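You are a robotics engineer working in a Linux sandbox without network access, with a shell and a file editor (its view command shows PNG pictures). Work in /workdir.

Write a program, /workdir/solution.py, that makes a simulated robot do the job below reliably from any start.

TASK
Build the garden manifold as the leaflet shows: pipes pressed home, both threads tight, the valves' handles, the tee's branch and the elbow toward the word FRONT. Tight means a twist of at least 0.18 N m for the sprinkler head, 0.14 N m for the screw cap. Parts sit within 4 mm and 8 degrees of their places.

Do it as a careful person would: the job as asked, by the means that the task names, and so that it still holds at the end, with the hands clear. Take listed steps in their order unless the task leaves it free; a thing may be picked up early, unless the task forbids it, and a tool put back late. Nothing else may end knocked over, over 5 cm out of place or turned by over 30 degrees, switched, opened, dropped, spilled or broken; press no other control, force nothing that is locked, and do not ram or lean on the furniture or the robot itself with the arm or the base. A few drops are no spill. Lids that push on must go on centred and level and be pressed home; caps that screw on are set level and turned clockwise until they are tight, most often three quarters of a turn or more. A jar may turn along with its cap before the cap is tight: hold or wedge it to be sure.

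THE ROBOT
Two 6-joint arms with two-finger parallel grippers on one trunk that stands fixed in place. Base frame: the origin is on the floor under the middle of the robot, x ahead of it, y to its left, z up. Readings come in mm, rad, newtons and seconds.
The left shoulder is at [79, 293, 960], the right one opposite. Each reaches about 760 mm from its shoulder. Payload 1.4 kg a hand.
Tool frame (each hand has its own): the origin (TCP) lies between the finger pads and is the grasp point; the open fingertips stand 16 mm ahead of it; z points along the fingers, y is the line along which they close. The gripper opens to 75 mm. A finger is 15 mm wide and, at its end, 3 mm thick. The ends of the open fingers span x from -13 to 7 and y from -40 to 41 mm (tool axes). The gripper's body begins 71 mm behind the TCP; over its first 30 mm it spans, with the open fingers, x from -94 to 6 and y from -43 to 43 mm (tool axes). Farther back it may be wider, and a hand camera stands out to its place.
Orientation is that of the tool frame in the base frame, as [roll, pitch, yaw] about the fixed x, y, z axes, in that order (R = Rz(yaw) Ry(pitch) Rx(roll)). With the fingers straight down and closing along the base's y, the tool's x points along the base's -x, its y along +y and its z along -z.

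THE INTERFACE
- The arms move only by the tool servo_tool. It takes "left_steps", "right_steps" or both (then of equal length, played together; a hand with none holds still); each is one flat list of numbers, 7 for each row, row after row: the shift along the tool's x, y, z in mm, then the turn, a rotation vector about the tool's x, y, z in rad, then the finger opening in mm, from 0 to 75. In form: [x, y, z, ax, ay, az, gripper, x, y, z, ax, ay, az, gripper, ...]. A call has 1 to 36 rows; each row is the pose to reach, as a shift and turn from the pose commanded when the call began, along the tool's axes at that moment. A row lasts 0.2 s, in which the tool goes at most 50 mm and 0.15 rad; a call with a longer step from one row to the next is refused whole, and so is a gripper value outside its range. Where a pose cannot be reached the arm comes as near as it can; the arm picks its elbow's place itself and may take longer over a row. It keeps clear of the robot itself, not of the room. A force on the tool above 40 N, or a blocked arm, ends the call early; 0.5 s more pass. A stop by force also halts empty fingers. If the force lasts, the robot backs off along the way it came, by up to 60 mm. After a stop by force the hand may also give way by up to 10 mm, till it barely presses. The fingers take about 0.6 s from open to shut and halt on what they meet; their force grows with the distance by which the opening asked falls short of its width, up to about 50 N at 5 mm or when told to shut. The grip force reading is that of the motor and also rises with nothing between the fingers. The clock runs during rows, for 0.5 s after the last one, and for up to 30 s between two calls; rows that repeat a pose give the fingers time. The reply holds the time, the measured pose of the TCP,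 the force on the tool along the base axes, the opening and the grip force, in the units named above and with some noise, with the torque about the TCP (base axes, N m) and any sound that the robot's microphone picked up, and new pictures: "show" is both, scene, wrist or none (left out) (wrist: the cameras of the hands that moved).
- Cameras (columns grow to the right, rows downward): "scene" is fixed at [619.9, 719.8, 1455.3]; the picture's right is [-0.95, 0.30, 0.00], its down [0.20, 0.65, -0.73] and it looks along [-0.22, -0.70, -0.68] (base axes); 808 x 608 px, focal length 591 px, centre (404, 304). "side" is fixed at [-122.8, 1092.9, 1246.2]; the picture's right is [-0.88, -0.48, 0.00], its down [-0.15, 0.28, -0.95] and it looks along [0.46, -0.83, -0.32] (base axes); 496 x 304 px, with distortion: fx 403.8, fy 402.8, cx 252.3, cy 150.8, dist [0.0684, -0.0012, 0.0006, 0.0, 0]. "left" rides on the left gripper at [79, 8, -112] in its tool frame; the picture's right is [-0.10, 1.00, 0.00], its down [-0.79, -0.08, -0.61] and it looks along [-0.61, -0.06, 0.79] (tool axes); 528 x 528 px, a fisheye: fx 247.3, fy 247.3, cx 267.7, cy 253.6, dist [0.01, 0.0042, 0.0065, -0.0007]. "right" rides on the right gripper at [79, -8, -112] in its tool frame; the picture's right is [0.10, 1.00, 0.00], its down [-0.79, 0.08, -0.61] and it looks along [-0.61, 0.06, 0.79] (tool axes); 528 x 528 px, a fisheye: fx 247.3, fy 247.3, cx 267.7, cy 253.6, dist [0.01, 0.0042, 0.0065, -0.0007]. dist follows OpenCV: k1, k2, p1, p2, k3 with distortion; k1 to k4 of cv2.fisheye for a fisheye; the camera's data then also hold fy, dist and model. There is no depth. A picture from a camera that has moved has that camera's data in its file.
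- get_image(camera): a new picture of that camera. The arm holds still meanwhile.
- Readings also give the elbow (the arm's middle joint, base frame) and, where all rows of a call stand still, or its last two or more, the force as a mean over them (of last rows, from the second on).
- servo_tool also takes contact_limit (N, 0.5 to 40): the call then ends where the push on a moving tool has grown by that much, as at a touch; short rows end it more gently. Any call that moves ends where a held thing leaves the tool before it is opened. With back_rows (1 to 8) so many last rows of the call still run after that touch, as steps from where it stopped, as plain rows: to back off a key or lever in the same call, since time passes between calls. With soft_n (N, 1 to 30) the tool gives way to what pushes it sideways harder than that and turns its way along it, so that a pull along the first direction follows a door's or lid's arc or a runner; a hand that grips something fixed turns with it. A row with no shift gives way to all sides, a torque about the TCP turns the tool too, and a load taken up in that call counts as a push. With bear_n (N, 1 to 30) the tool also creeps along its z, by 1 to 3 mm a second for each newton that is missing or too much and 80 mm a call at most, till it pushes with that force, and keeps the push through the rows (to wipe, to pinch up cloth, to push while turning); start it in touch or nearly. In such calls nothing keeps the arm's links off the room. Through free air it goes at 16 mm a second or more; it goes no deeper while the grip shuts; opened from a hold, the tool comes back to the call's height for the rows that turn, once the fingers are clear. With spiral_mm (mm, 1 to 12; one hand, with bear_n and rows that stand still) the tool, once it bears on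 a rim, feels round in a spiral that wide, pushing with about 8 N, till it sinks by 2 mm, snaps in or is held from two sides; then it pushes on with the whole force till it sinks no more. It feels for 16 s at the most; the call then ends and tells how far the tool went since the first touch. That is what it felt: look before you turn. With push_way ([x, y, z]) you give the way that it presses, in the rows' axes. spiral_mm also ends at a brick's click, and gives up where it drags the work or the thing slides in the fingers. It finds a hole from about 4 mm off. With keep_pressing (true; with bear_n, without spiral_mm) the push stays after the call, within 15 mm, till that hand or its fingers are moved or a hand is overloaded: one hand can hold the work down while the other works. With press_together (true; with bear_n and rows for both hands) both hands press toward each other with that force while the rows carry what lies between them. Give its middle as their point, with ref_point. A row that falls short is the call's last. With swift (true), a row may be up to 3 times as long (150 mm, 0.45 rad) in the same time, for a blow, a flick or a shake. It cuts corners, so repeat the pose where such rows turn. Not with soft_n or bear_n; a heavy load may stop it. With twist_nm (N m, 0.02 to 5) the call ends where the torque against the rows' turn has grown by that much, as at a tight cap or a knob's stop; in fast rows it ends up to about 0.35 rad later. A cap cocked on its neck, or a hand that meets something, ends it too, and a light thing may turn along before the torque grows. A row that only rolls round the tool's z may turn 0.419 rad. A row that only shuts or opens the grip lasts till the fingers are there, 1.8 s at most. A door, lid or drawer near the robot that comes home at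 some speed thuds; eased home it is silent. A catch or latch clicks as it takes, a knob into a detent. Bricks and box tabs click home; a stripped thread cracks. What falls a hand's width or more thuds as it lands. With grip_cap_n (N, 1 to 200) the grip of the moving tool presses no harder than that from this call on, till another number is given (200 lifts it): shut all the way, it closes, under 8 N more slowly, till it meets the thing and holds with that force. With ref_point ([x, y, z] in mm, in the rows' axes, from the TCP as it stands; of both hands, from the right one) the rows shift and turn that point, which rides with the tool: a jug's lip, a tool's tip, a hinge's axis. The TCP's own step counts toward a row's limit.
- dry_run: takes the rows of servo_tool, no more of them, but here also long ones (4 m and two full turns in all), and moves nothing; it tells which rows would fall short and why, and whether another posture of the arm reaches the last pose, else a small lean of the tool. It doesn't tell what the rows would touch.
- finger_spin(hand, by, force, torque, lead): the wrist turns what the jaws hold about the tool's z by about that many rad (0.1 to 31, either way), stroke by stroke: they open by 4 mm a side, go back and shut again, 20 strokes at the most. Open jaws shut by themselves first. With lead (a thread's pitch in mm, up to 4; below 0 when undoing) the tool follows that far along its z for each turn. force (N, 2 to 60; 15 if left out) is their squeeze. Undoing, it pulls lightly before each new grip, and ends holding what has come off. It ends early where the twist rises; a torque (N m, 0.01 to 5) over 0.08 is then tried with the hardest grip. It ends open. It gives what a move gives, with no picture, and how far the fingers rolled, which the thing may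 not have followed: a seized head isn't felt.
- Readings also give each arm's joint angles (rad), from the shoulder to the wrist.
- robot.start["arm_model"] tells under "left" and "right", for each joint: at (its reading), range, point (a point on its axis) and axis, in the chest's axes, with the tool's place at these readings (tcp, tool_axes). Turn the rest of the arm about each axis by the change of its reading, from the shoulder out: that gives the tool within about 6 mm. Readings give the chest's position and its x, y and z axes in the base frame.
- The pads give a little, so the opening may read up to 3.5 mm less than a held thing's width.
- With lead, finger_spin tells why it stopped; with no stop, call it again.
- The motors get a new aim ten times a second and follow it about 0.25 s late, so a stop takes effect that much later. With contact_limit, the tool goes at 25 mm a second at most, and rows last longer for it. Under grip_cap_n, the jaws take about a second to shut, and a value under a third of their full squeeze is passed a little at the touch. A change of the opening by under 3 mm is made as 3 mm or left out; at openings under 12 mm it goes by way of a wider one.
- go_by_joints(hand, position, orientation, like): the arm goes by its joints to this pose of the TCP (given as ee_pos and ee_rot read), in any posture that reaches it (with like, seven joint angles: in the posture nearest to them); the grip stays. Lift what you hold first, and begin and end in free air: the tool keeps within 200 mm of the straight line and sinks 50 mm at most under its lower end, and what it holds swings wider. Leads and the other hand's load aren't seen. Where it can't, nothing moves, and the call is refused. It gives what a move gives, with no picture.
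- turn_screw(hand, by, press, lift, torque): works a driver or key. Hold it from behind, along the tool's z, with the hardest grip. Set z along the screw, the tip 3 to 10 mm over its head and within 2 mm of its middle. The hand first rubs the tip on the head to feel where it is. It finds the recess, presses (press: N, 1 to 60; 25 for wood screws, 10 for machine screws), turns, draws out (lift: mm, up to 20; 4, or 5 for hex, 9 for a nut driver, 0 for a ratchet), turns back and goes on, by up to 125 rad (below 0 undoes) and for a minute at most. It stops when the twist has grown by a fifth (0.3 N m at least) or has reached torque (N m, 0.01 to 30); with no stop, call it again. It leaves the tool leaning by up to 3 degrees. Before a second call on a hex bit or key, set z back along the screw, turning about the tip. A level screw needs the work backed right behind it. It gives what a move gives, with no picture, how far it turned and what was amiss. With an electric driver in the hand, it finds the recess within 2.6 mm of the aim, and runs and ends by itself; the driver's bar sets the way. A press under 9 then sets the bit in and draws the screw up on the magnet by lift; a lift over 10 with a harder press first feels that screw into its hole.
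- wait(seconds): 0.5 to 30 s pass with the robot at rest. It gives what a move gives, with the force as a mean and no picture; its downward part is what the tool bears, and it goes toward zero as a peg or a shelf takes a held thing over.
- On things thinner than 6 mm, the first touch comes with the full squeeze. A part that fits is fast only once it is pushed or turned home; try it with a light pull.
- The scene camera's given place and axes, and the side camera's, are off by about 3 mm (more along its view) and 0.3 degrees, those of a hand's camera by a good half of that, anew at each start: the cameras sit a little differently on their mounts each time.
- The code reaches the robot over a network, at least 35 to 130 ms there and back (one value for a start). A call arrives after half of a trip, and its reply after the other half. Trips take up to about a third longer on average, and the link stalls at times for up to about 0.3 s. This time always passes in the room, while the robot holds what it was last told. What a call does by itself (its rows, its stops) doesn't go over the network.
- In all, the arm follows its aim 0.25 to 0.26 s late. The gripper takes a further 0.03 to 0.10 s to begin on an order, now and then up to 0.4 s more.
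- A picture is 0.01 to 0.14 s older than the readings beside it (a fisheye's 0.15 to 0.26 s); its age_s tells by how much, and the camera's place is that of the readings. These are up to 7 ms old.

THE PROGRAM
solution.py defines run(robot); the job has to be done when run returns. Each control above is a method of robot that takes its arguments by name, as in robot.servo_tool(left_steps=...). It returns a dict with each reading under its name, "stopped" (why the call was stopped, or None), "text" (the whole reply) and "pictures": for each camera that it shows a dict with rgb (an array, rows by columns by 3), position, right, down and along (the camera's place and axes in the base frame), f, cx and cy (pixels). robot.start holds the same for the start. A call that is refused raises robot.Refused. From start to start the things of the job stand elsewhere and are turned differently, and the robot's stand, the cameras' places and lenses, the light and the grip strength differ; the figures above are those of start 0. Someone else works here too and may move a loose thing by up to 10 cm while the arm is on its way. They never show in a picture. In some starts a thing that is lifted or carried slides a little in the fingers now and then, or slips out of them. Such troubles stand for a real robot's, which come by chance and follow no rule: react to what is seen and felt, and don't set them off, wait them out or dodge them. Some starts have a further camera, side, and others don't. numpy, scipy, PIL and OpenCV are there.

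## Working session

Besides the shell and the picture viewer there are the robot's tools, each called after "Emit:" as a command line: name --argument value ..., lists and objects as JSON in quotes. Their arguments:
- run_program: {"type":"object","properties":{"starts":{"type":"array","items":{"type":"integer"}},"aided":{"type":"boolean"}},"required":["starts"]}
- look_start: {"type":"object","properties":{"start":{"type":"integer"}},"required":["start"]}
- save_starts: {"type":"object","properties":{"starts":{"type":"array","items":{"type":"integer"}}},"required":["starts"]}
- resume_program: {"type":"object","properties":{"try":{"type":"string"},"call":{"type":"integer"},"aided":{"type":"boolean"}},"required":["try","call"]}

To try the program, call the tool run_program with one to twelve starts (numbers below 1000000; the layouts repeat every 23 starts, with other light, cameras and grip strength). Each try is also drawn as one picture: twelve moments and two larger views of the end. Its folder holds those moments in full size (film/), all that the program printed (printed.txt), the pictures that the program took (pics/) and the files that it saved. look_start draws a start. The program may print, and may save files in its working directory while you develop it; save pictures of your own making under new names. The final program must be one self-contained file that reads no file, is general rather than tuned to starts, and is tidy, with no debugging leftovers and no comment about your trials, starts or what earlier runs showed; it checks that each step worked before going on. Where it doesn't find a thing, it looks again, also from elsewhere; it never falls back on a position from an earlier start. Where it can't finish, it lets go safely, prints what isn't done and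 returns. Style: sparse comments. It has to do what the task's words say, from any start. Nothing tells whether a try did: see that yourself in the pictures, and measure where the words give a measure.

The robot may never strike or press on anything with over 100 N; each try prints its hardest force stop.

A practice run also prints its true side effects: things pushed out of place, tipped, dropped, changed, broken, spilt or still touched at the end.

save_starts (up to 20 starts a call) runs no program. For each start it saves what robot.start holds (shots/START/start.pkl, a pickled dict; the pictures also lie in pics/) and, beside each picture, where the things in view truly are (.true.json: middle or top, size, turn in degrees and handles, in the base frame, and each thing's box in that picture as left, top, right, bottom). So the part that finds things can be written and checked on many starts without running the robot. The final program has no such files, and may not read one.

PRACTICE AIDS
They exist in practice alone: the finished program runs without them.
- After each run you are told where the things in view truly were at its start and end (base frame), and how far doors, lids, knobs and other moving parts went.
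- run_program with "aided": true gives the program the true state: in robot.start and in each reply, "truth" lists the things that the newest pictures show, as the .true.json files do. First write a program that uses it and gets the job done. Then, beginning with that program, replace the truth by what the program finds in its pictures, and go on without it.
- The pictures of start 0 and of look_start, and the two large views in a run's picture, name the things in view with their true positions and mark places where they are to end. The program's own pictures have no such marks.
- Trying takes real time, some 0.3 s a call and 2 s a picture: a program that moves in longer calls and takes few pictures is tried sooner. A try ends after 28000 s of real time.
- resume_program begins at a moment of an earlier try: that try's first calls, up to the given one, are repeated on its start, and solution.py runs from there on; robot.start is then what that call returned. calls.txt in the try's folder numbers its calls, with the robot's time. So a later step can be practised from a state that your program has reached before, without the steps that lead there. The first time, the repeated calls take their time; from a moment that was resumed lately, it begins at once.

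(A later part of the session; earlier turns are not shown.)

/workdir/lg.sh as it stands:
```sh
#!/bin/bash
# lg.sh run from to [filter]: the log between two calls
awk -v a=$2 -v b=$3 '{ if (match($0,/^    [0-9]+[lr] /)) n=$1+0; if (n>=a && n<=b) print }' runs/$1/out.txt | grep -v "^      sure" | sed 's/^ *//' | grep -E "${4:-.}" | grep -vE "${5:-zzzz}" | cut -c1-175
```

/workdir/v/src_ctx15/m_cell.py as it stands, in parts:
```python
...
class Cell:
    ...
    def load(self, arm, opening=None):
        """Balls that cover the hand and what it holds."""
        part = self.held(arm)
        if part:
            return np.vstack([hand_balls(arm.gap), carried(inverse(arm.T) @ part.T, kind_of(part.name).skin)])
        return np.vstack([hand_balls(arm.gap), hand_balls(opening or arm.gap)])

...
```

```bash
cd /workdir && ./lg.sh 034_start162 470 560 | cut -c1-220; echo; ./lg.sh 034_start164 500 560 | cut -c1-220
```

```text
470l pinch<grasp g3.4 F(-0 -0 3) Tz-0.02
471l pinch<grasp g3.4 F(0 1 2) Tz-0.01
472l _go2<take g3.1 F(1 -0 -1) Tz-0.01
473l watch<take g3.1 F(2 -1 -0) Tz-0.06 hand(7.1 -12.2 10.7) s32 T(0.8 -1.5 -3.6) t4 y-77.0
likeliest 0.25 vs 0.10 (1) apart 7  T(0.8 -1.5 -3.6) t4 y-77.0 ->  T(0.5 -3.7 -7.6) t4 y-77.0
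474l watch<take g3.1 F(1 -1 -0) Tz-0.01 hand(5.8 -11.7 6.3) s51 T(0.2 -4.9 -6.8) t4 y-77.0
(raised: no way to bring the washer to its place)
>recover #474 t=1230 
476l travel<park g3.1 F(-0 -1 -0) Tz0.00
(raised: no way to bring the washer to its place)
>recover #476 t=1244 
>put_away #476 t=1244 
477l travel<lay_down g3.1 F(-1 1 1) Tz0.02
478l _go2<lay_down g3.1 F(1 0 1) Tz0.01
479l touch<lay_down g3.1 F(-4 1 7) Tz-0.09
480l touch<relax g3.1 F(-2 -1 2) Tz-0.01
481l let_go<lay_down g19.1 F(0 0 1) Tz0.01
482l _go2<let_go g19.1 F(2 0 -1) Tz0.04
>search 482 ['washer'] [[369.0, 150.0], [489.0, 270.0]]
483l travel<try_view g75.0 F(0 0 -0) Tz-0.03
484l travel<try_view g75.0 F(0 0 -1) Tz0.02
485l travel<try_view g75.0 F(-2 -0 -0) Tz0.03
486l travel<try_view g75.0 F(-0 -0 0) Tz-0.03
find washe(434 208)41
487l travel<try_view g75.0 F(0 -0 1) Tz0.01
488l travel<try_view g75.0 F(-1 0 2) Tz0.04
find washe(434 208)43
searched 6s 488 missing [] washe(434 208 723)
>grab #488 t=1283 washer L at(433 208 721) axis(0.1 -0.0 1.0) tilt26 reach377 grip(3 12 17) cost0.5 play16
>reach_for #488 t=1283 
489l travel<reach_for g20.2 F(-2 -0 -0) Tz0.03 s62 T(3.2 -0.1 -1.5) t0 y1.0
490l _go2<reach_for g20.2 F(-1 2 -0) Tz0.01 s68 T(3.2 -0.1 -1.5) t0 y1.0
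491l _go2<close_in g20.2 F(-0 0 1) Tz-0.03 s60 T(3.2 -0.1 -1.5) t0 y1.0
492l _go2<close_in g20.2 F(1 0 -0) Tz0.00 s60 T(3.2 -0.1 -1.5) t0 y1.0
493l _go2<close_in g20.2 F(-1 -0 -1) Tz0.03 s61 T(3.2 -0.1 -1.4) t0 y1.0
494l touch<grab g20.2 F(-3 1 6) Tz0.00
495l touch<relax g20.2 F(-2 1 3) Tz0.04
496l touch<grab g20.2 F(-1 0 2) Tz0.02
497l pinch<grasp g3.6 F(-1 0 6) Tz0.04
498l pinch<grasp g3.6 F(-1 0 4) Tz0.03
499l _go2<take g3.4 F(-0 -0 -2) Tz0.00
500l watch<take g3.4 F(0 -0 -0) Tz0.04 hand(3.5 12.1 18.3) s37 T(-0.8 4.2 2.6) t5 y24.0
>hook_on #500 t=1307 
501l travel<hook_on g3.4 F(-1 -0 -1) Tz-0.02 miss(-1.2 1.8 22.1) lean17.9 hand(3.8 12.5 18.0) s63 T(-5.0 2.2 3.2) t15 y71.0 |69 T(1.3 0.8 1.1) t0 y-97.0
502r travel<stand_by g75.0 F(-2 -1 -2) Tz-0.01 miss(-1.2 1.8 22.1) lean17.9
standby 0.1s dist 301 angle 65
503l watch<review g3.4 F(-2 -0 -0) Tz0.00 miss(-3.0 2.2 22.2) lean18.2 hand(5.5 12.8 17.4) s75 T(-3.5 2.0 4.2) t15 y72.0 |70 T(1.3 1.0 1.1) t0 y-97.0
504r second_look<watch g75.0 F(-2 -1 -1) Tz-0.01 miss(-4.6 2.3 23.1) lean18.2 hand(6.4 12.8 15.8) s70 T(-2.0 2.0 3.2) t15 y72.0 |72 T(1.3 1.0 1.1) t0 y-97.0
505l _go2<hook_on g3.4 F(1 -1 0) Tz-0.04 miss(0.1 1.0 11.9) lean19.9 hand(6.5 12.9 15.8) s71 T(-1.6 2.2 3.5) t19 y73.0 |70 T(1.3 1.0 1.2) t0 y-97.0
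506r second_look<hook_on g75.0 F(-1 -0 -1) Tz-0.02 miss(-0.2 1.0 12.0) lean19.9 hand(6.7 12.9 15.5) s62 T(-1.2 2.2 3.3) t19 y73.0 |69 T(1.3 1.0 1.2) t0 y-97.0
507l _go2<close_in g3.4 F(1 0 -0) Tz-0.02 miss(0.4 1.1 10.3) lean19.8 hand(6.7 12.9 15.5) s64 T(-1.8 2.1 3.0) t19 y73.0 |69 T(1.3 1.0 1.2) t0 y-97.0
508l _go2<close_in g3.4 F(1 -2 1) Tz0.03 miss(-0.8 1.4 8.3) lean19.8 hand(6.7 13.0 15.5) s62 T(-1.6 1.9 3.0) t20 y73.0 |68 T(1.3 1.0 1.2) t0 y-97.0
509l touch<hook_on g3.4 F(-1 -0 -1) Tz0.01 miss(-0.8 1.6 -1.8) lean19.9
>seat_washer #509 t=1328 
510l touch<seat_washer g0.0 F(1 1 1) Tz0.01 miss(0.4 -10.8 -1.6) lean21.0 STOP stopped in row 3 (left hand): the held thing left the tool; the commanded pose is now the measur
511l touch<seat_washer g0.0 F(0 1 0) Tz0.01 miss(-0.9 -11.8 -2.5) lean21.0
512l touch<seat_washer g0.0 F(-2 0 -0) Tz0.01 miss(-2.7 -12.3 -4.7) lean10.8
513l touch<relax g0.0 F(-0 0 -1) Tz0.00 miss(-1.6 -13.2 -3.4) lean10.8
514l _go2<back_out g0.0 F(-0 -0 -0) Tz0.00 miss(-0.4 -13.1 29.2) lean11.0
(raised: the washer has not caught on the thread)
!!TROUBLE seat_washer 514 the washer has not caught on the thread
>recover #514 t=1335 
515l recover<install g44.5 F(1 -0 0) Tz0.00
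516l travel<park g44.5 F(0 -0 -0) Tz0.00
517r travel<park g75.0 F(2 0 1) Tz-0.02
>find_header #517 t=1344 
518l travel<try_view g74.5 F(1 -0 2) Tz-0.05
>inspect #518 t=1350 
519l travel<try_view g74.5 F(-2 0 -0) Tz0.02
520l travel<try_view g74.5 F(0 -0 0) Tz0.02
fitted adaptor True sure 43 miss (-0.3 -0.0 -23.3) askew 0.0  T(-1.2 1.8 1.9) t0 y-34.0 |  T(1.3 1.7 1.2) t0 y-97.0
>seek #520 t=1362 
>search 520 ['washer'] [[382.0, 84.0], [652.0, 354.0]]
521l travel<try_view g74.5 F(0 -0 1) Tz0.03
522l travel<try_view g74.5 F(-3 1 -0) Tz0.00
523l travel<try_view g74.5 F(-2 1 0) Tz-0.02
524l travel<try_view g74.5 F(-1 1 0) Tz0.00
find washe(563 84)6
525l travel<try_view g74.5 F(-1 -1 1) Tz0.01
find washe(509 100)-1
526l travel<try_view g74.5 F(-1 0 1) Tz0.05
find washe(508 100)2
searched 20s 526 missing ['washer'] 
>search 526 ['washer'] [[300.0, -498.0], [628.0, -140.0]]
527r travel<try_view g75.0 F(-1 1 -0) Tz0.02
528r travel<try_view g75.0 F(-2 1 -1) Tz-0.01
529r travel<try_view g75.0 F(4 1 0) Tz0.02
530r travel<try_view g75.0 F(2 -0 -0) Tz0.00
531r travel<try_view g75.0 F(-1 -1 0) Tz0.01
532r travel<try_view g75.0 F(-1 0 0) Tz-0.02
find washe(379 -337)5
533r travel<try_view g75.0 F(1 -0 0) Tz0.02
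534r travel<try_view g75.0 F(-0 0 1) Tz-0.02
find washe(387 -333)5
searched 8s 534 missing ['washer'] 
>search 534 ['washer'] [[300.0, -140.0], [628.0, 218.0]]
535l travel<park g74.5 F(0 0 -1) Tz0.05
536r travel<try_view g75.0 F(1 -0 -0) Tz0.00
537r travel<try_view g75.0 F(0 -1 1) Tz0.00
538r travel<park g75.0 F(1 0 1) Tz-0.01
539l travel<try_view g74.5 F(-0 1 -0) Tz-0.02
540l travel<try_view g74.5 F(-0 -0 0) Tz0.01
541l travel<try_view g74.5 F(2 -1 0) Tz-0.01
542l travel<try_view g74.5 F(0 -0 -0) Tz0.04
find washe(609 -138)11
543l travel<try_view g74.5 F(-3 2 -0) Tz-0.01
544l travel<park g74.5 F(1 0 1) Tz0.02
545r travel<try_view g75.0 F(-1 -0 1) Tz-0.02
find washe(629 92)4
546r travel<park g75.0 F(2 0 -1) Tz0.00
547l travel<try_view g74.5 F(-2 1 0) Tz0.03
find washe(502 117)-6
548l travel<try_view g74.5 F(2 0 0) Tz0.01
549l travel<try_view g74.5 F(0 0 2) Tz0.00
find washe(503 110)-5
searched 23s 549 missing ['washer'] 
>search 549 ['washer'] [[300.0, 218.0], [628.0, 576.0]]
550l travel<try_view g74.5 F(-0 0 0) Tz0.01
551l travel<try_view g74.5 F(1 -1 0) Tz0.02
552l travel<try_view g74.5 F(-2 0 0) Tz-0.01
553l travel<try_view g74.5 F(2 0 -0) Tz0.02
554l travel<try_view g74.5 F(-2 -1 0) Tz0.00
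555l travel<try_view g74.5 F(-1 -0 1) Tz-0.01
find washe(592 531)0
556l travel<try_view g74.5 F(-1 -2 0) Tz0.01
557l travel<try_view g74.5 F(-2 -0 0) Tz-0.01
find washe(592 531)0
searched 11s 557 missing ['washer'] 
(raised: the washer was not found)
!!TROUBLE seek 557 the washer was not found
>recover #557 t=1568 
558l travel<park g74.5 F(2 0 0) Tz0.01
>seek #558 t=1575 
>search 558 ['washer'] [[382.0, 84.0], [652.0, 354.0]]
559l travel<try_view g74.5 F(0 0 0) Tz-0.02
560l travel<try_view g74.5 F(-2 1 1) Tz-0.02

500l second_look<leave g74.8 F(-1 0 0) Tz0.06 miss(-0.3 0.0 -22.5) lean0.4 askew0.6 s52 T(1.2 1.6 1.0) t1 y-93.0 |52 T(2.0 1.2 0.7) t0 y-93.0
fitted tee True sure 32 miss (-0.3 0.0 -22.4) askew 0.5  T(0.4 1.6 0.6) t1 y-93.0 |  T(2.0 1.2 0.7) t0 y-93.0
>install #500 t=1273 == washer
>grab #500 t=1273 washer R at(373 -307 737) axis(-0.0 -0.0 1.0) tilt8 reach308 grip(-0 12 17) cost0.4 play16
>reach_for #500 t=1273 
501l travel<park g74.8 F(-1 -1 -1) Tz0.03
502r travel<reach_for g19.9 F(2 1 -1) Tz-0.02 s51 T(4.3 0.6 -0.8) t0 y-90.0
503r _go2<reach_for g19.9 F(-1 1 0) Tz0.00 s47 T(4.2 0.6 -0.8) t0 y-90.0
504r _go2<close_in g19.9 F(-2 0 0) Tz0.01 s38 T(4.2 0.5 -0.9) t0 y-90.0
505r touch<grab g19.9 F(-2 -0 6) Tz0.03
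506r touch<relax g19.9 F(-2 0 2) Tz0.01
507r touch<grab g19.9 F(-0 -0 2) Tz-0.02
508r pinch<grasp g5.0 F(-0 -0 2) Tz0.00
509r pinch<grasp g5.0 F(0 -1 3) Tz0.01
510r _go2<take g5.3 F(-0 1 -1) Tz0.00
511r watch<take g5.3 F(0 -1 -1) Tz0.01 hand(0.1 -12.0 16.0) s71 T(3.4 1.5 0.1) t0 y-91.0
>set_down #511 t=1305 washer R at(348 -70 720) axis(0.0 0.0 1.0) tilt10 reach361 grip(-3 12 17) cost0.2 play16
512r travel<set_down g5.3 F(-0 0 -0) Tz0.00
513r watch<set_down g5.3 F(-0 -1 -0) Tz-0.05 hand(-0.3 -12.0 16.0) s70 T(2.8 0.9 -1.3) t3 y-46.0
514r _go2<set_down g5.3 F(-1 -2 1) Tz0.02 hand(-0.3 -12.0 16.1) s57 T(3.2 -0.0 -1.0) t1 y-47.0
515r touch<set_down g5.3 F(-2 -2 4) Tz-0.01
516r let_go<set_down g21.3 F(-1 -2 3) Tz-0.01
517r _go2<let_go g21.3 F(0 0 -0) Tz0.00 s67 T(3.0 -0.4 -0.5) t0 y-47.0
>grab #517 t=1318 washer L at(349 -71 720) axis(0.0 0.0 1.0) tilt22 reach466 grip(2 12 17) cost0.5 play16
>reach_for #517 t=1318 
518r travel<park g21.3 F(0 1 -1) Tz-0.03
519l travel<reach_for g20.4 F(-1 2 0) Tz-0.04 s59 T(3.3 1.3 -0.6) t0 y-47.0
520l _go2<reach_for g20.4 F(-0 2 0) Tz0.03 s64 T(3.4 1.2 -0.6) t0 y-47.0
521l _go2<close_in g20.4 F(-2 2 0) Tz0.00 s54 T(3.4 1.3 -0.6) t0 y-47.0
522l _go2<close_in g20.4 F(-0 1 0) Tz0.00 s55 T(3.4 1.3 -0.6) t0 y-47.0
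523l touch<grab g20.2 F(-1 1 9) Tz0.01
524l touch<relax g20.4 F(-0 1 3) Tz0.02
525l touch<grab g20.2 F(-1 0 3) Tz-0.01
526l pinch<grasp g2.5 F(-0 0 4) Tz-0.01
527l pinch<grasp g2.5 F(-1 -0 4) Tz0.02
528l _go2<take g2.5 F(-0 1 -0) Tz0.01
529l watch<take g2.5 F(-1 1 -1) Tz0.01 hand(5.6 12.8 18.4) s66 T(3.7 1.7 0.0) t2 y-45.0
>hook_on #529 t=1343 
530l travel<hook_on g2.5 F(1 -0 1) Tz0.02 miss(-0.9 5.1 20.9) lean18.9 hand(5.6 12.8 18.3) s65 T(-1.8 1.6 2.6) t19 y28.0 |61 T(2.2 1.2 0.8) t0 y-93.0
531r travel<stand_by g74.5 F(-3 -1 -1) Tz0.04 miss(-0.9 5.1 20.9) lean18.9
standby 0.1s dist 269 angle 60
532l watch<review g2.5 F(1 -0 0) Tz0.03 miss(-1.3 5.4 20.6) lean18.3 hand(5.6 12.9 18.2) s69 T(-1.5 1.3 2.7) t19 y28.0 |62 T(2.2 1.1 0.8) t0 y-93.0
533r second_look<watch g74.5 F(-2 -2 -1) Tz0.01 miss(-2.0 5.5 21.2) lean18.4 hand(6.0 12.9 17.4) s44 T(-0.8 1.3 2.2) t19 y28.0 |68 T(2.2 1.1 0.8) t0 y-93.0
534l _go2<hook_on g2.5 F(1 -1 1) Tz0.01 miss(-1.5 1.9 11.5) lean19.1 hand(6.0 12.9 17.3) s59 T(-1.4 1.8 1.8) t20 y28.0 |66 T(2.2 1.0 0.8) t0 y-93.0
535r second_look<hook_on g74.5 F(-1 -2 -2) Tz-0.01 miss(-1.4 1.9 11.4) lean19.1 hand(5.9 12.9 17.4) s42 T(-1.4 1.8 1.9) t20 y28.0 |66 T(2.2 1.0 0.8) t0 y-93.0
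536l _go2<close_in g2.5 F(1 0 0) Tz0.03 miss(-1.5 0.7 5.9) lean19.6 hand(6.0 12.9 17.4) s51 T(-1.4 2.0 1.3) t20 y28.0 |70 T(2.1 1.0 0.8) t0 y-93.0
537l _go2<close_in g2.5 F(1 -1 -0) Tz0.01 miss(-1.3 0.6 7.6) lean19.7 hand(6.0 12.9 17.4) s53 T(-0.6 1.1 1.7) t20 y28.0 |70 T(2.1 1.0 0.8) t0 y-93.0
538l touch<hook_on g2.5 F(1 -0 0) Tz0.03 miss(0.1 0.9 -0.9) lean19.8
>seat_washer #538 t=1365 
539l touch<seat_washer g0.0 F(0 0 -0) Tz-0.05 miss(-1.4 -8.0 -5.0) lean20.2 STOP stopped in row 3 (left hand): the held thing left the tool; the commanded pose is now the meas
540l touch<seat_washer g0.0 F(1 0 0) Tz0.02 miss(-0.0 -10.0 -4.2) lean20.6
541l touch<seat_washer g0.0 F(-2 1 0) Tz-0.05 miss(1.7 -13.1 -2.6) lean10.8
542l touch<relax g0.0 F(1 -0 0) Tz0.01 miss(3.0 -13.9 -0.5) lean10.9
543l _go2<back_out g0.0 F(0 0 -1) Tz0.02 miss(4.9 -13.6 29.3) lean11.3
(raised: the washer has not caught on the thread)
!!TROUBLE seat_washer 543 the washer has not caught on the thread
>recover #543 t=1372 
544l recover<install g44.5 F(0 0 -0) Tz-0.01
545l travel<park g44.5 F(1 0 1) Tz0.03
546r travel<park g74.5 F(1 0 -0) Tz0.01
>find_header #546 t=1381 
547l travel<try_view g74.5 F(1 -0 0) Tz0.00
>inspect #547 t=1387 
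548l travel<try_view g74.5 F(0 0 1) Tz-0.01
549l travel<try_view g74.5 F(-2 0 -1) Tz-0.04
fitted adaptor True sure 47 miss (-0.2 0.0 -22.9) askew -0.0  T(0.6 1.0 0.7) t0 y158.0 |  T(2.5 0.9 0.7) t0 y-93.0
>seek #549 t=1399 
>search 549 ['washer'] [[396.0, 30.0], [666.0, 300.0]]
550l travel<try_view g74.5 F(-1 1 0) Tz0.01
551l travel<try_view g74.5 F(1 0 -1) Tz0.04
552l travel<try_view g74.5 F(-1 0 0) Tz-0.01
553l travel<try_view g74.5 F(-2 1 -0) Tz-0.03
find washe(533 226)5
554l travel<try_view g74.5 F(-1 -0 2) Tz0.02
555l travel<try_view g74.5 F(0 1 1) Tz-0.03
find washe(645 72)0
557l travel<try_view g74.5 F(-2 -0 -1) Tz0.02
find washe(642 35)-15
558l travel<try_view g74.5 F(2 -0 0) Tz0.03
find washe(532 226)-8
searched 20s 558 missing ['washer'] 
>search 558 ['washer'] [[303.0, -547.0], [631.0, -186.0]]
559r travel<try_view g74.5 F(-2 0 -0) Tz0.00
560r travel<try_view g74.5 F(-4 1 0) Tz0.03
```

```bash
cd /workdir && ./lg.sh 034_start172 492 545 | cut -c1-260; echo; ./lg.sh 034_start162 392 440 | cut -c1-260
```

```text
492r travel<reach_for g42.0 F(-0 -0 0) Tz-0.03 s64 T(3.3 4.1 0.1) t0 y-91.0
493r _go2<reach_for g42.0 F(-2 0 0) Tz0.04 s51 T(3.6 3.8 -0.0) t0 y-91.0
494r _go2<close_in g42.0 F(-2 1 -0) Tz-0.01 s54 T(3.7 3.8 -0.0) t0 y-91.0
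495r _go2<close_in g42.0 F(0 -0 1) Tz-0.02 s59 T(3.7 3.8 -0.0) t0 y-91.0
496r pinch<grasp g26.0 F(1 -1 0) Tz0.02
497r pinch<grasp g26.0 F(1 -0 1) Tz0.02
498r _go2<take g26.0 F(-1 1 -1) Tz-0.01
499r watch<take g26.0 F(0 1 -1) Tz0.01 hand(12.4 -0.1 -5.8) s71 T(3.4 3.6 -0.3) t1 y-91.0
>enter #499 t=1187 
501r travel<enter g0.0 F(0 -0 -0) Tz0.01 hand(12.4 -0.1 -6.0) s0 T(-39.9 -24.6 -102.9) t79 y-98.0
501r travel<enter g0.0 F(0 -0 -0) Tz0.01 hand(12.4 -0.1 -6.0) s0 T(-39.9 -24.6 -102.9) t79 y-98.0 STOP stopped in row 4 (right hand): the held thing left the tool; the command
(raised: the right arm was stopped on its way)
!!TROUBLE enter 501 the right arm was stopped on its way
>recover #501 t=1190 
502r recover<install g45.4 F(0 -1 -0) Tz0.01
503r travel<park g45.4 F(1 -1 1) Tz-0.04
>seek #503 t=1195 
>search 503 ['tee'] [[464.0, -509.0], [734.0, -239.0]]
504r travel<try_view g75.0 F(-3 -0 -1) Tz0.00
505r travel<try_view g75.0 F(3 -0 1) Tz0.02
506r travel<try_view g75.0 F(-2 0 -0) Tz-0.03
507r travel<try_view g75.0 F(-3 -0 -0) Tz-0.03
find tee(571 -408)3
508r travel<try_view g75.0 F(2 0 0) Tz0.02
509r travel<try_view g75.0 F(2 -0 -1) Tz-0.03
find tee(563 -402)-5
510r travel<try_view g75.0 F(-3 1 0) Tz-0.01
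511r travel<try_view g75.0 F(3 -1 -0) Tz-0.01
find tee(562 -402)-6
searched 27s 511 missing ['tee'] 
>search 511 ['tee'] [[351.0, -545.0], [679.0, -186.0]]
512r travel<try_view g75.0 F(-1 -0 -0) Tz0.00
513r travel<try_view g75.0 F(-3 0 0) Tz0.02
514r travel<try_view g75.0 F(2 0 0) Tz0.00
515r travel<try_view g75.0 F(1 1 -1) Tz-0.04
516r travel<try_view g75.0 F(1 1 -1) Tz0.00
517r travel<try_view g75.0 F(-3 -0 -1) Tz0.03
find tee(664 -183)-21
518r travel<try_view g75.0 F(2 1 1) Tz0.02
519r travel<try_view g75.0 F(0 -0 -0) Tz0.01
find tee(568 -406)2
520r travel<try_view g75.0 F(1 0 -1) Tz0.03
521r travel<try_view g75.0 F(0 -0 0) Tz0.01
find tee(568 -404)-2
searched 32s 521 missing ['tee'] 
>search 521 ['tee'] [[351.0, -186.0], [679.0, 173.0]]
522r travel<try_view g75.0 F(2 1 -0) Tz0.01
523r travel<try_view g75.0 F(2 1 -0) Tz-0.01
524r travel<try_view g75.0 F(-1 0 0) Tz-0.02
525r travel<try_view g75.0 F(-2 -2 1) Tz-0.01
526r travel<park g75.0 F(2 -0 0) Tz-0.02
527l travel<try_view g75.0 F(1 0 0) Tz-0.02
528l travel<try_view g75.0 F(-1 -1 0) Tz0.00
find 
searched 10s 528 missing ['tee'] 
>search 528 ['tee'] [[351.0, 173.0], [679.0, 532.0]]
529l travel<try_view g75.0 F(-2 1 -0) Tz-0.05
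530l travel<try_view g75.0 F(0 -0 0) Tz0.01
531l travel<try_view g75.0 F(-3 -0 -1) Tz0.00
532l travel<try_view g75.0 F(2 1 -1) Tz-0.03
533l travel<try_view g75.0 F(-1 -1 1) Tz0.00
534l travel<try_view g75.0 F(0 0 1) Tz0.02
find tee(651 480)-7
535l travel<try_view g75.0 F(-1 -0 0) Tz0.00
537l travel<try_view g75.0 F(-2 0 -1) Tz0.03
find tee(653 480)-12
searched 21s 537 missing ['tee'] 
(raised: the tee was not found)
!!TROUBLE seek 537 the tee was not found
>recover #537 t=1392 
538l travel<park g75.0 F(0 0 1) Tz0.03
>seek #538 t=1406 
>search 538 ['tee'] [[464.0, -509.0], [734.0, -239.0]]
539r travel<try_view g75.0 F(-2 0 -1) Tz0.01
540r travel<try_view g75.0 F(1 -1 -0) Tz-0.01
541r travel<try_view g75.0 F(4 1 -0) Tz-0.02
542r travel<try_view g75.0 F(-2 -0 -0) Tz-0.01
find tee(568 -410)0
543r travel<try_view g75.0 F(2 0 1) Tz0.05
544r travel<try_view g75.0 F(2 -0 1) Tz-0.04
find tee(568 -406)0
searched 14s 544 missing ['tee'] 
>search 544 ['tee'] [[351.0, -545.0], [679.0, -186.0]]
545r travel<try_view g75.0 F(-1 1 0) Tz0.02

392r _go2<close_in g42.0 F(-2 0 1) Tz0.01 s59 T(1.7 1.6 1.0) t0 y-90.0
393r _go2<close_in g42.0 F(1 -0 -0) Tz0.01 s59 T(1.6 1.6 1.0) t0 y-90.0
394r pinch<grasp g26.0 F(2 1 0) Tz0.00
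395r pinch<grasp g26.0 F(0 0 0) Tz-0.03
396r _go2<take g26.0 F(0 0 -2) Tz-0.01
397r watch<take g26.0 F(1 0 -1) Tz-0.02 hand(12.1 -0.3 -4.0) s70 T(0.6 2.2 0.7) t0 y-89.0
>enter #397 t=1013 
399r travel<enter g0.0 F(0 -0 -0) Tz0.00 hand(12.1 -0.3 -4.0) s0 T(-56.2 -27.0 -124.6) t90 y-73.0
399r travel<enter g0.0 F(0 -0 -0) Tz0.00 hand(12.1 -0.3 -4.0) s0 T(-56.2 -27.0 -124.6) t90 y-73.0 STOP stopped in row 5 (right hand): the held thing left the tool; the command
(raised: the right arm was stopped on its way)
!!TROUBLE enter 399 the right arm was stopped on its way
>recover #399 t=1016 
400r recover<install g44.5 F(-0 1 -1) Tz-0.01
401r travel<park g44.5 F(1 -0 1) Tz0.00
>seek #401 t=1021 
>search 401 ['tee'] [[416.0, -423.0], [686.0, -153.0]]
402r travel<try_view g74.5 F(-2 1 -0) Tz0.02
403r travel<try_view g74.5 F(-3 -1 -0) Tz0.02
404r travel<try_view g74.5 F(3 -1 -0) Tz0.00
405r travel<try_view g74.5 F(1 1 -1) Tz-0.01
find tee(493 -317)29
406r travel<try_view g74.5 F(2 0 0) Tz0.03
407r travel<try_view g74.5 F(0 0 -0) Tz-0.02
find tee(493 -317)32
searched 16s 407 missing [] tee(493 -317 743)(-0.9 -0.3 0.0)
>grab #407 t=1048 tee R at(525 -291 742) axis(-0.9 -0.3 0.0) tilt28 reach449 grip(7 0 16) cost1.0 play16
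>reach_for #407 t=1048 
408r travel<reach_for g42.4 F(0 -0 0) Tz0.02 s52 T(3.2 2.5 -1.0) t90 y-73.0
409r _go2<reach_for g42.4 F(-2 1 0) Tz0.02 s54 T(3.1 2.7 -1.0) t90 y-71.0
410r _go2<close_in g42.4 F(-2 -1 1) Tz0.00 s62 T(3.0 2.8 -1.0) t90 y-67.0
411r _go2<close_in g42.4 F(1 0 -1) Tz0.00 s58 T(2.9 2.8 -1.0) t90 y-68.0
412r pinch<grasp g26.0 F(1 -1 1) Tz0.01
413r pinch<grasp g26.0 F(1 -0 -1) Tz-0.01
414r _go2<take g26.2 F(-0 0 -1) Tz0.00
415r watch<take g26.2 F(-0 -0 -2) Tz0.00 hand(23.7 -12.6 -5.6) s58 T(2.5 2.9 -0.7) t90 y-37.0
>enter #415 t=1070 
416r travel<enter g26.2 F(-2 -0 0) Tz0.00 miss(2.2 0.1 17.8) lean1.1 askew14.5 hand(23.5 -12.7 -5.4) s70 T(-1.7 2.0 -0.4) t1 y-83.0 |39 T(1.5 0.8 1.3) t0 y-97.0
417l travel<stand_by g75.0 F(-2 1 -1) Tz0.02 miss(2.2 0.1 17.8) lean1.1 askew14.5
standby 0.3s dist 201 angle 94
418r watch<review g26.0 F(-1 -1 -0) Tz-0.01 miss(2.1 0.2 17.2) lean1.3 askew14.3 hand(23.2 -12.8 -5.0) s74 T(-1.6 1.6 0.3) t1 y-83.0 |49 T(1.2 0.5 1.2) t0 y-97.0
419l second_look<watch g75.0 F(-3 1 -1) Tz0.01 miss(2.1 0.4 16.6) lean1.2 askew14.1 hand(22.8 -12.8 -4.4) s68 T(-1.8 1.2 -0.1) t1 y-83.0 |67 T(1.1 0.5 1.2) t0 y-97.0
420r _go2<enter g26.0 F(-1 0 -0) Tz-0.02 miss(-0.2 0.6 6.6) lean1.0 askew14.8 hand(22.8 -12.8 -4.4) s76 T(-1.8 1.6 0.9) t1 y-82.0 |0 T(1.0 0.6 1.3) t0 y-97.0
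421l second_look<enter g75.0 F(-2 -0 -0) Tz0.03 miss(-0.1 0.5 6.6) lean1.0 askew14.8 hand(22.8 -12.8 -4.5) s72 T(-0.9 1.6 0.8) t1 y-82.0 |70 T(1.1 0.5 1.2) t0 y-97.0
422r _go2<enter g26.0 F(-0 0 0) Tz0.01 miss(-1.7 0.5 1.4) lean0.6 askew15.2
423r _go2<enter g26.0 F(-1 0 -1) Tz0.00 miss(-1.6 0.4 0.6) lean1.6 askew14.9
424r _go2<enter g26.0 F(0 1 1) Tz-0.03 miss(1.7 0.5 5.3) lean0.3 askew15.0
425r touch<enter g26.0 F(-0 1 2) Tz0.03 miss(3.6 0.7 1.3) lean0.7 askew14.9
426r touch<enter g26.0 F(-2 -1 4) Tz0.01 miss(3.3 1.2 0.9) lean0.7 askew15.0
427r _go2<enter g26.0 F(-1 1 0) Tz0.00 miss(-0.6 -0.0 5.4) lean0.7 askew15.3
428r touch<enter g26.0 F(-1 -0 3) Tz-0.01 miss(-0.3 -0.6 -1.0) lean0.6 askew15.1
429r touch<enter g26.0 F(-2 1 0) Tz-0.03 miss(-0.4 -2.2 -18.8) lean2.3 askew14.9
>press_home #429 t=1104 
430r touch<sink g26.0 F(-0 -0 0) Tz0.03 miss(-0.5 -0.3 -21.4) lean1.4 askew14.8
431r review_guided<sink g26.0 F(-1 -1 1) Tz0.03 miss(-0.1 0.1 -21.4) lean1.1 askew15.0 hand(22.8 -12.9 -4.5) s76 T(-1.0 1.0 0.8) t0 y-82.0 |0 T(1.2 0.7 1.2) t0 y-97.0
432l second_look<review_guided g75.0 F(-1 -0 -1) Tz0.01 miss(-0.2 -0.0 -21.5) lean1.1 askew15.0 hand(22.8 -12.9 -4.4) s69 T(-1.4 0.8 -0.2) t0 y-82.0 |80 T(0.8 0.5 1.2) t0 y-97
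433r touch<turn_part g26.0 F(1 -1 0) Tz0.00 miss(-0.8 -0.3 -21.9) lean1.5 askew7.5
434r review_guided<face_front g26.0 F(1 -0 -1) Tz0.04 miss(-0.1 0.1 -22.1) lean1.5 askew7.8 hand(22.7 -13.0 -4.3) s72 T(-0.8 1.7 0.6) t1 y-89.0 |0 T(1.2 0.4 1.2) t0 y-97.0
435l second_look<review_guided g75.0 F(-1 1 -1) Tz0.02 miss(-0.2 -0.2 -21.9) lean1.5 askew7.7 hand(22.8 -12.9 -4.5) s66 T(-1.2 1.8 0.4) t1 y-89.0 |77 T(0.9 0.4 1.2) t0 y-97.0
!!TROUBLE press_home 435 out of reach of the right arm
>recover #435 t=1112 
>leave #435 t=1112 
436r touch<relax g26.0 F(2 -1 -1) Tz0.01 miss(-0.4 0.4 -22.0) lean1.5 askew7.9
437r let_go<leave g42.0 F(-0 -0 -1) Tz0.00 miss(-0.3 0.0 -22.0) lean0.7 askew7.9
438r _go2<let_go g42.0 F(1 1 0) Tz0.01 miss(-0.2 0.0 -22.0) lean0.4 askew14.8 s73 T(-0.2 1.3 0.7) t1 y-82.0 |0 T(1.3 0.7 1.2) t0 y-97.0
439l second_look<leave g75.0 F(-1 0 -2) Tz0.06 miss(-0.2 -0.1 -22.0) lean0.4 askew14.8 s64 T(-0.7 1.2 0.6) t1 y-82.0 |69 T(0.9 0.6 1.2) t0 y-97.0
fitted tee True sure 52 miss (-0.3 -0.0 -22.0) askew 14.8  T(-0.8 1.0 0.6) t1 y-82.0 |  T(0.9 0.6 1.2) t0 y-97.0
440l travel<park g75.0 F(2 0 -0) Tz0.00 miss(-0.3 -0.0 -22.0) lean0.7 askew14.8
```

```bash
cd /workdir && cat src/m_cell.py
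```

```text
# ---------------------------------------------------------------- the work place: moving about and looking

FITTINGS = ['screw cap', 'adaptor', 'blue valve', 'red valve', 'tee', 'washer', 'sprinkler head', 'hose tail', 'elbow',
            'stop end']
PIPES = ['long pipe'] * 2 + ['short pipe'] * 2 + ['stub pipe'] * 3
GAZE = np.array([-0.17, 0, 0.985])
AT_REST = spread((2, 2, 0.4), (2, 2, 3))


def around(point, half):
    return np.array([point[:2] - half, point[:2] + half])


def gazing(arm, point, swing, tilt, distance):
    """Tool poses at which the hand's camera sees the point just over the fingertips."""
    T = leaning(bearing(arm, point) + swing, tilt)
    return shifted(T, point - distance[:, None] * (T[:, :3, :3] @ GAZE) - (T @ arm.mount)[:, :3, 3])


class Cell:
    """Both arms and all that is known of the things before them."""

    def __init__(self, robot):
        self.world = World()
        self.arms = [Arm(robot, self.world, hand) for hand in SIDES]
        self.parts = [Body(name, SHAPES[name], np.eye(4)) for name in FITTINGS + PIPES]
        self.slabs = {name: Body(name, SHAPES[name], np.eye(4)) for name in SLABS}
        self.header, self.zones, self.spots, self.parked = self.slabs['header'], [], [], set()
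        self.table, self.last_seen = np.array([[230.0, -650], [680, 650]]), {}
        self.watcher, self.just_found, self.ghosts, self.decoys = None, [], [], []
        self.trying, self.failed, self.slant = [], [], 0.3

    def other(self, arm):
        return self.arms[arm is self.arms[0]]

    def held(self, arm):
        return next((part for part in self.parts if part.holder is arm), None)

    def loose(self):
        return [part for part in self.parts if part in self.world.bodies and not part.holder]

    def obstacles(self, *but):
        """Things at rest, those that have got out of sight on the manifold, and the room kept free."""
        bodies = self.world.bodies + [part for part in self.ghosts if part not in self.world.bodies]
        return [body for body in bodies if body not in but and not isinstance(body.holder, Arm)] + self.zones

    def in_way_of(self, arm):
        other = self.other(arm)
        return self.obstacles() + other.bulk(other.q, other.gap) + [part for part in self.parts if part.holder is other]

    def load(self, arm, opening=None):
        """Balls that cover the hand and what it holds."""
        part = self.held(arm)
        if part:
            return np.vstack([hand_balls(arm.gap), carried(inverse(arm.T) @ part.T, kind_of(part.name).skin)])
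        return np.vstack([hand_balls(arm.gap), hand_balls(opening or arm.gap)])

    def travel(self, arm, T, opening=None, look=False, alone=True):
        """Takes the tool to T by a clear way; the other arm first makes room if this one is to be alone."""
        if alone:
            self.park(self.other(arm))
        goal, margin = arm.joints(T)
        if margin < 0:
            raise NoWay('out of reach of the %s arm' % arm.hand)
        path = path_to(arm, goal, self.load(arm, opening), self.in_way_of(arm), self.held(arm) and self.table[0, 0] + 25)
        self.parked.discard(arm)
        if arm is self.watcher:
            self.watcher = None
        if not arm.follow(path, opening=opening, look=look) or arm.strained():
            raise Trouble('the %s arm was stopped on its way' % arm.hand)

    def park(self, arm):
        if arm not in self.parked:
            self.travel(arm, pose([270, 450 * SIDES[arm.hand], 1030]) @ leaning(0, 10 * DEG), alone=False)
            self.parked.add(arm)

    def park_both(self):
        with suppress(NoWay):
            self.park(self.arms[0])
        for arm in self.arms[::-1]:
            self.park(arm)

    def lookout(self, arm, point, swing, tilt, distance):
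        """A pose from which the hand's camera has the point in plain view, if there is one."""
        far, tilts = (a.ravel() for a in np.meshgrid(distance + np.arange(0, 150, 20), tilt + np.arange(0, 0.8, 0.08),
                                                     indexing='ij'))
        T = gazing(arm, point, swing, tilts, far)
        q, margin = arm.joints(T)
        obstacles = self.in_way_of(arm)
        for k in np.flatnonzero(margin > 0.1):
            if room(arm, q[k:k + 1], self.load(arm, OPEN), obstacles) > 16:
                return T[k]

    def stand_by(self, arm, part, *below):
        """Brings the other hand's camera to see the part, and the things below it, from the side."""
        other, point = self.other(arm), part.centre - 10 * UP
        if other is self.watcher or self.held(other):
            return
        swings, tilts, distances = (a.ravel() for a in np.meshgrid(np.arange(-1, 1.1, 0.2), np.arange(0.3, 1.5, 0.2),
                                                                   np.arange(170, 400, 35.0)))
        T = gazing(other, point, swings, tilts, distances)
        q, margin = other.joints(T)
        eyes = other.camera(T)[:, :3, 3]
        worth = (margin > 0.1) * norm(np.cross(unit(point - eyes), unit(point - arm.view.eye))) ** 2 / distances
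        if part.name == 'washer':
            worth *= 0.1 + np.abs(unit(point - eyes)[:, 2])
        lowered = arm.joints(shifted(arm.T, -45 * UP) @ pose([0, 0, -15]))[0]
        working, load = arm.bulk(arm.q, 50) + arm.bulk(lowered, 50) + [part], self.load(other, OPEN)
        wide = load + [0, 0, 0, 10 + 3 * len(self.failed)]
        screens = self.obstacles(part, *below) + arm.bulk(arm.q, arm.gap)
        skin = apply(part.T, kind_of(part.name).skin[::5, :3])
        targets, best = [skin, skin * [1, 1, 0] + (skin[:, 2].min() - 30) * UP], (0, None)
        for k in np.argsort(-worth):
            if worth[k] <= best[0]:
                break
            if room(other, q[k:k + 1], load, self.obstacles()) > 16 and room(other, q[k:k + 1], wide, working) > 20:
                shown = [np.mean(cast(screens, eyes[k], unit(points - eyes[k]))[0] > norm(points - eyes[k])) for points in targets]
                best = max(best, (worth[k] * shown[0] * (0.3 + 0.7 * shown[1]), k), key=lambda option: option[0])
        if best[0]:
            with suppress(NoWay):
                self.travel(other, T[best[1]], OPEN, alone=False)
                self.watcher = other

    def second_look(self, arm):
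        """Adds the other hand's picture, if it stands by, to the one that this hand has just taken."""
        if self.watcher is not self.other(arm):
            return [arm.view]
        self.watcher.look()
        arm.view.T = arm.camera()
        return [arm.view, self.watcher.view]

    def try_view(self, arm, T, alone=True):
        with suppress(NoWay):
            self.travel(arm, T, None if self.held(arm) else OPEN, look=True, alone=alone)
            return True

    def look_at(self, shots):
        """Pictures of places, each given as point, swing, tilt and distance."""
        taken = []
        for point, *how in shots:
            for arm in sorted(self.arms, key=lambda arm: norm(point - shoulder(arm.hand))):
                T = self.lookout(arm, point, *how)
                if T is not None and self.try_view(arm, T, point[1] * SIDES[arm.hand] < 150):
                    base = min((b for b in self.slabs.values() if b in self.world.bodies), key=lambda b: norm(b.centre - point))
                    taken.append((arm.view, base, inverse(base.T)))
                    break
        return [view.moved(base.T @ then) for view, base, then in taken]

    def sight(self, arm, body, seen):
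        """Takes in a board or the header as found in the arm's last picture."""
        if body not in self.world.bodies:
            flat = pose([*seen.T[:2, 3], TABLE_Z]) @ turn(2, np.arctan2(seen.T[1, 0], seen.T[0, 0]))
            self.world.put(body, flat, spread((60, 60, 0.3), (0.15, 0.15, 20)))
        self.world.measure(body, seen.T, arm.sensitivity(camera=True), spread(3, 0.8))
        self.world.observe(arm, arm.view)

    def find_boards(self):
        names = ['pipe board', 'fittings board']
        for x, y, z, sure in ((370, 330, 1000, 0.5), (350, 400, 1030, 0.45), (400, 280, 1020, 0.35), (320, 350, 980, 0.25)):
            seen = []
            for arm in self.arms:
                side = SIDES[arm.hand]
                self.travel(arm, pose([x, y * side, z]) @ leaning(0, 10 * DEG), OPEN, look=True, alone=False)
                seen.append([find_slab(name, arm.view, around(np.array([470, 370 * side]), 170), 10, 3.5) for name in names])
            pair = max([seen[0][0], seen[1][1]], [seen[0][1], seen[1][0]], key=lambda pair: sum(b.sureness for b in pair))
            if min(board.sureness for board in pair) > sure:
                break
        else:
            raise Trouble('the two boards were not found')
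        for arm, board in zip(self.arms, pair):
            self.sight(arm, self.slabs[board.name], board)
        left, right = (self.slabs[board.name].T[:3, 3] for board in pair)
        self.table = np.array([[(left[0] + right[0]) / 2 - 168, right[1] - 185], [(left[0] + right[0]) / 2 + 160, left[1] + 190]])
        self.zones = surroundings(left, right)

    def find_header(self):
        """Finds the header with each hand in turn, and free spots on the table before it."""
        area = np.array([[self.table[0, 0] + 80, -150], [self.table[1, 0] - 40, 170]])
        if self.header.slots is not None:
            area = around(self.header.T[:3, 3], 110)
        self.park_both()
        manifold = [part for part in self.parts if part.storey()]
        self.zones.append(Body('room', Shape(box(area[:, 0], area[:, 1] + [-170, 170], (TABLE_Z, self.summit()), UNKNOWN)), np.eye(4)))
        self.world.bodies = [body for body in self.world.bodies if body not in manifold + [self.header]]
        try:
            for arm in self.arms:
                any(self.spy_header(arm, area, swing) for swing in (0.5, 0.2, 0.8))
        finally:
            self.zones.pop()
            self.world.bodies += manifold
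            self.world.refresh()
        if self.header not in self.world.bodies:
            raise Trouble('the header was not found')

    def spy_header(self, arm, area, swing):
        T = self.lookout(arm, np.r_[area.mean(0), TABLE_Z], swing * SIDES[arm.hand], 0.3, 340)
        if T is None or not self.try_view(arm, T):
            return False
        seen = find_slab('header', arm.view, area, 5, 1.5)
        if seen.sureness < 0.35 or (self.header in self.world.bodies and seen.T[:3, 0] @ self.header.T[:3, 0] < 0):
            return False
        self.sight(arm, self.header, seen)
        self.spots = self.spots or self.free_spots(arm.view)
        return True

    def summit(self):
        return max([TABLE_Z + 95] + [apply(p.T, p.shape.points)[:, 2].max() for p in self.parts if isinstance(p.holder, Body)])

    def free_spots(self, view):
        ring = np.array([(x, y, 0) for x in range(-30, 31, 10) for y in range(-30, 31, 10)])
        spots = [np.array([x, y, TABLE_Z]) for x in self.table[0, 0] + np.array([45, 85, 130]) for y in range(-140, 211, 70)]
        return [spot for spot in spots if view.inside(view.project(spot + ring)).all()
                and np.mean(view.palette.suits(sample(view.rgb, view.project(spot + ring)), TABLE) > 0.03) > 0.8]

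    def search(self, parts, area):
        """Looks for these parts within the area, and closer at those it is not sure of; returns the ones not found."""
        parts, area, inspected = list(parts), np.clip(area, *self.table), []
        for part in parts:
            self.world.forget(part)
        top = TABLE_Z + BOARD_TOP + 2 * max(part.shape.half.max() for part in parts)
        self.zones.append(Body('room', Shape(box(*area.T, (TABLE_Z, top), UNKNOWN)), np.eye(4)))
        try:
            xs, ys = (np.linspace(low, high, 2 * max(2, round((high - low) / 140)) + 1)[1::2] for low, high in area.T)
            views = self.look_at([(np.array([x, y, TABLE_Z + 20]), self.slant * (-1) ** (i + j), 0.1 + 0.2 * (x > xs[0]), 200)
                                  for j, y in enumerate(ys) for i, x in enumerate(xs[::(-1) ** j])])
            for _ in range(5):
                doubtful = []
                for body in find([part.name for part in parts], views, self.world.bodies + self.decoys, area):
                    plain = body.T[2, 2] > 0.99 and body.T[2, 3] > TABLE_Z + 5 and body.sureness > 0.25
                    if plain or (body.sureness > 0.1 and any(norm(body.centre - point) < 30 for point in inspected)):
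                        part = next(part for part in parts if part.name == body.name)
                        self.world.put(part, settled(body, self.world.bodies), about_middle(body, AT_REST))
                        self.ghosts = [ghost for ghost in self.ghosts if ghost is not part]
                        parts.remove(part)
                    elif all(norm(body.centre - point) >= 30 for point in inspected):
                        doubtful.append(body.centre)
                if not doubtful:
                    break
                inspected += doubtful
                views += self.look_at([(point, swing, 0.45, 160) for point in doubtful for swing in (-0.8, 0.8)])
        finally:
            self.zones.pop()
        return parts

    def search_boards(self):
        for name, names in (('pipe board', PIPES), ('fittings board', FITTINGS)):
            board = self.slabs[name]
            half = np.abs(board.T[:2, :2]) @ board.shape.half[:2] + (45, 85)
            lost = self.search([part for part in self.parts if part.name in names], around(board.T[:3, 3], half))
            self.last_seen.update(dict.fromkeys(lost, board.centre))
```

```bash
cd /workdir && cat pv.py | head -30; python pv.py 034_start172 499,501,505,508,509,510 && python - <<'E'
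import pickle
for r,n in (('034_start172',501),('034_start162',399)):
    log=pickle.load(open('runs/%s/tape.pkl'%r,'rb'))
    import numpy as np
    np.set_printoptions(precision=2,suppress=True,linewidth=150)
    name,args,res=log[n][:3]
    print(np.array(args['right_steps']).reshape(-1,7)[:8]); print(res['stopped'], res.get('heard'))
    print([t for t in res['truth'] if 'tee' in t['name']])
E
```

```text
# pv.py run call[,call..] [zoom half cx cy] : wrist pictures of these calls; O=0 leaves out the overlay
from dv2 import *
exec(open('/workdir/harness.py').read())
def folder(r): return glob.glob('/workdir/runs/'+r+'*')[0] if not os.path.exists('/workdir/runs/'+r) else '/workdir/runs/'+r
_pal={}
def look_of(log,files,n):
    while len(log[n])<4: n+=1
    e=log[n][3]; v=View(_fill(log[n][2],files)['pictures'][e['hand']]); v.T=e['view']; v.hands=[Body('hand',gripper(round(e["gap"]),True),e['tool'])]
    k=tuple(e['white']); v.palette=_pal[k]=_pal.get(k) or Palette(e['white']); B=[Body(m,SHAPES[m],T) for m,T,h in e['bodies']]
    for b,(m,T,h) in zip(B,e['bodies']): b.held=h
    return n,v,B
def tile(ims,f='v/a.png',w=1100):
    k=max(1,min(len(ims),int(w/ims[0].shape[1]))); ims=ims+[ims[0]*0]*(-len(ims)%k); cv2.imwrite(f,np.vstack([np.hstack(ims[i:i+k]) for i in range(0,len(ims),k)]))
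def crop(v,B,z,half,cx,cy,text=''):
    im=draw(v,Outline(v,B,B+v.hands) if B else None,z); cx,cy=np.clip([cx,cy],half,528-half); im=im[int(z*(cy-half)):,int(z*(cx-half)):][:int(2*z*half),:int(2*z*half)].copy(); cv2.putText(im,text,(3,14),0,.5,(0,0,255)); return im
if __name__=='__main__':
    log,files=load_tape(folder(sys.argv[1])); z,half,cx,cy=[float(x) for x in (sys.argv[3:]+['2','80','267','220'][len(sys.argv)-3:])]; ims=[]
    for n in map(int,sys.argv[2].split(',')):
        n,v,B=look_of(log,files,n); ims.append(crop(v,B*(os.environ.get('O')!='0'),z,half,cx,cy,str(n)))
    tile(ims)
[[0. 0. 0. 0. 0. 0. 0.]
 [0. 0. 0. 0. 0. 0. 0.]
 [0. 0. 0. 0. 0. 0. 0.]]
None None
[{'name': 'banded tee', 'centre': [559.0, -399.0, 758.0], 'size': [27.0, 54.0, 78.0], 'yaw': -98.0, 'tilt': 79, 'foot_top_z': [723.0, 793.0]}]
[[0. 0. 0. 0. 0. 0. 0.]
 [0. 0. 0. 0. 0. 0. 0.]
 [0. 0. 0. 0. 0. 0. 0.]]
None None
[{'name': 'banded tee', 'centre': [495.0, -315.0, 742.0], 'size': [27.0, 54.0, 78.0], 'yaw': -73.0, 'tilt': 90, 'foot_top_z': [729.0, 756.0]}]
```

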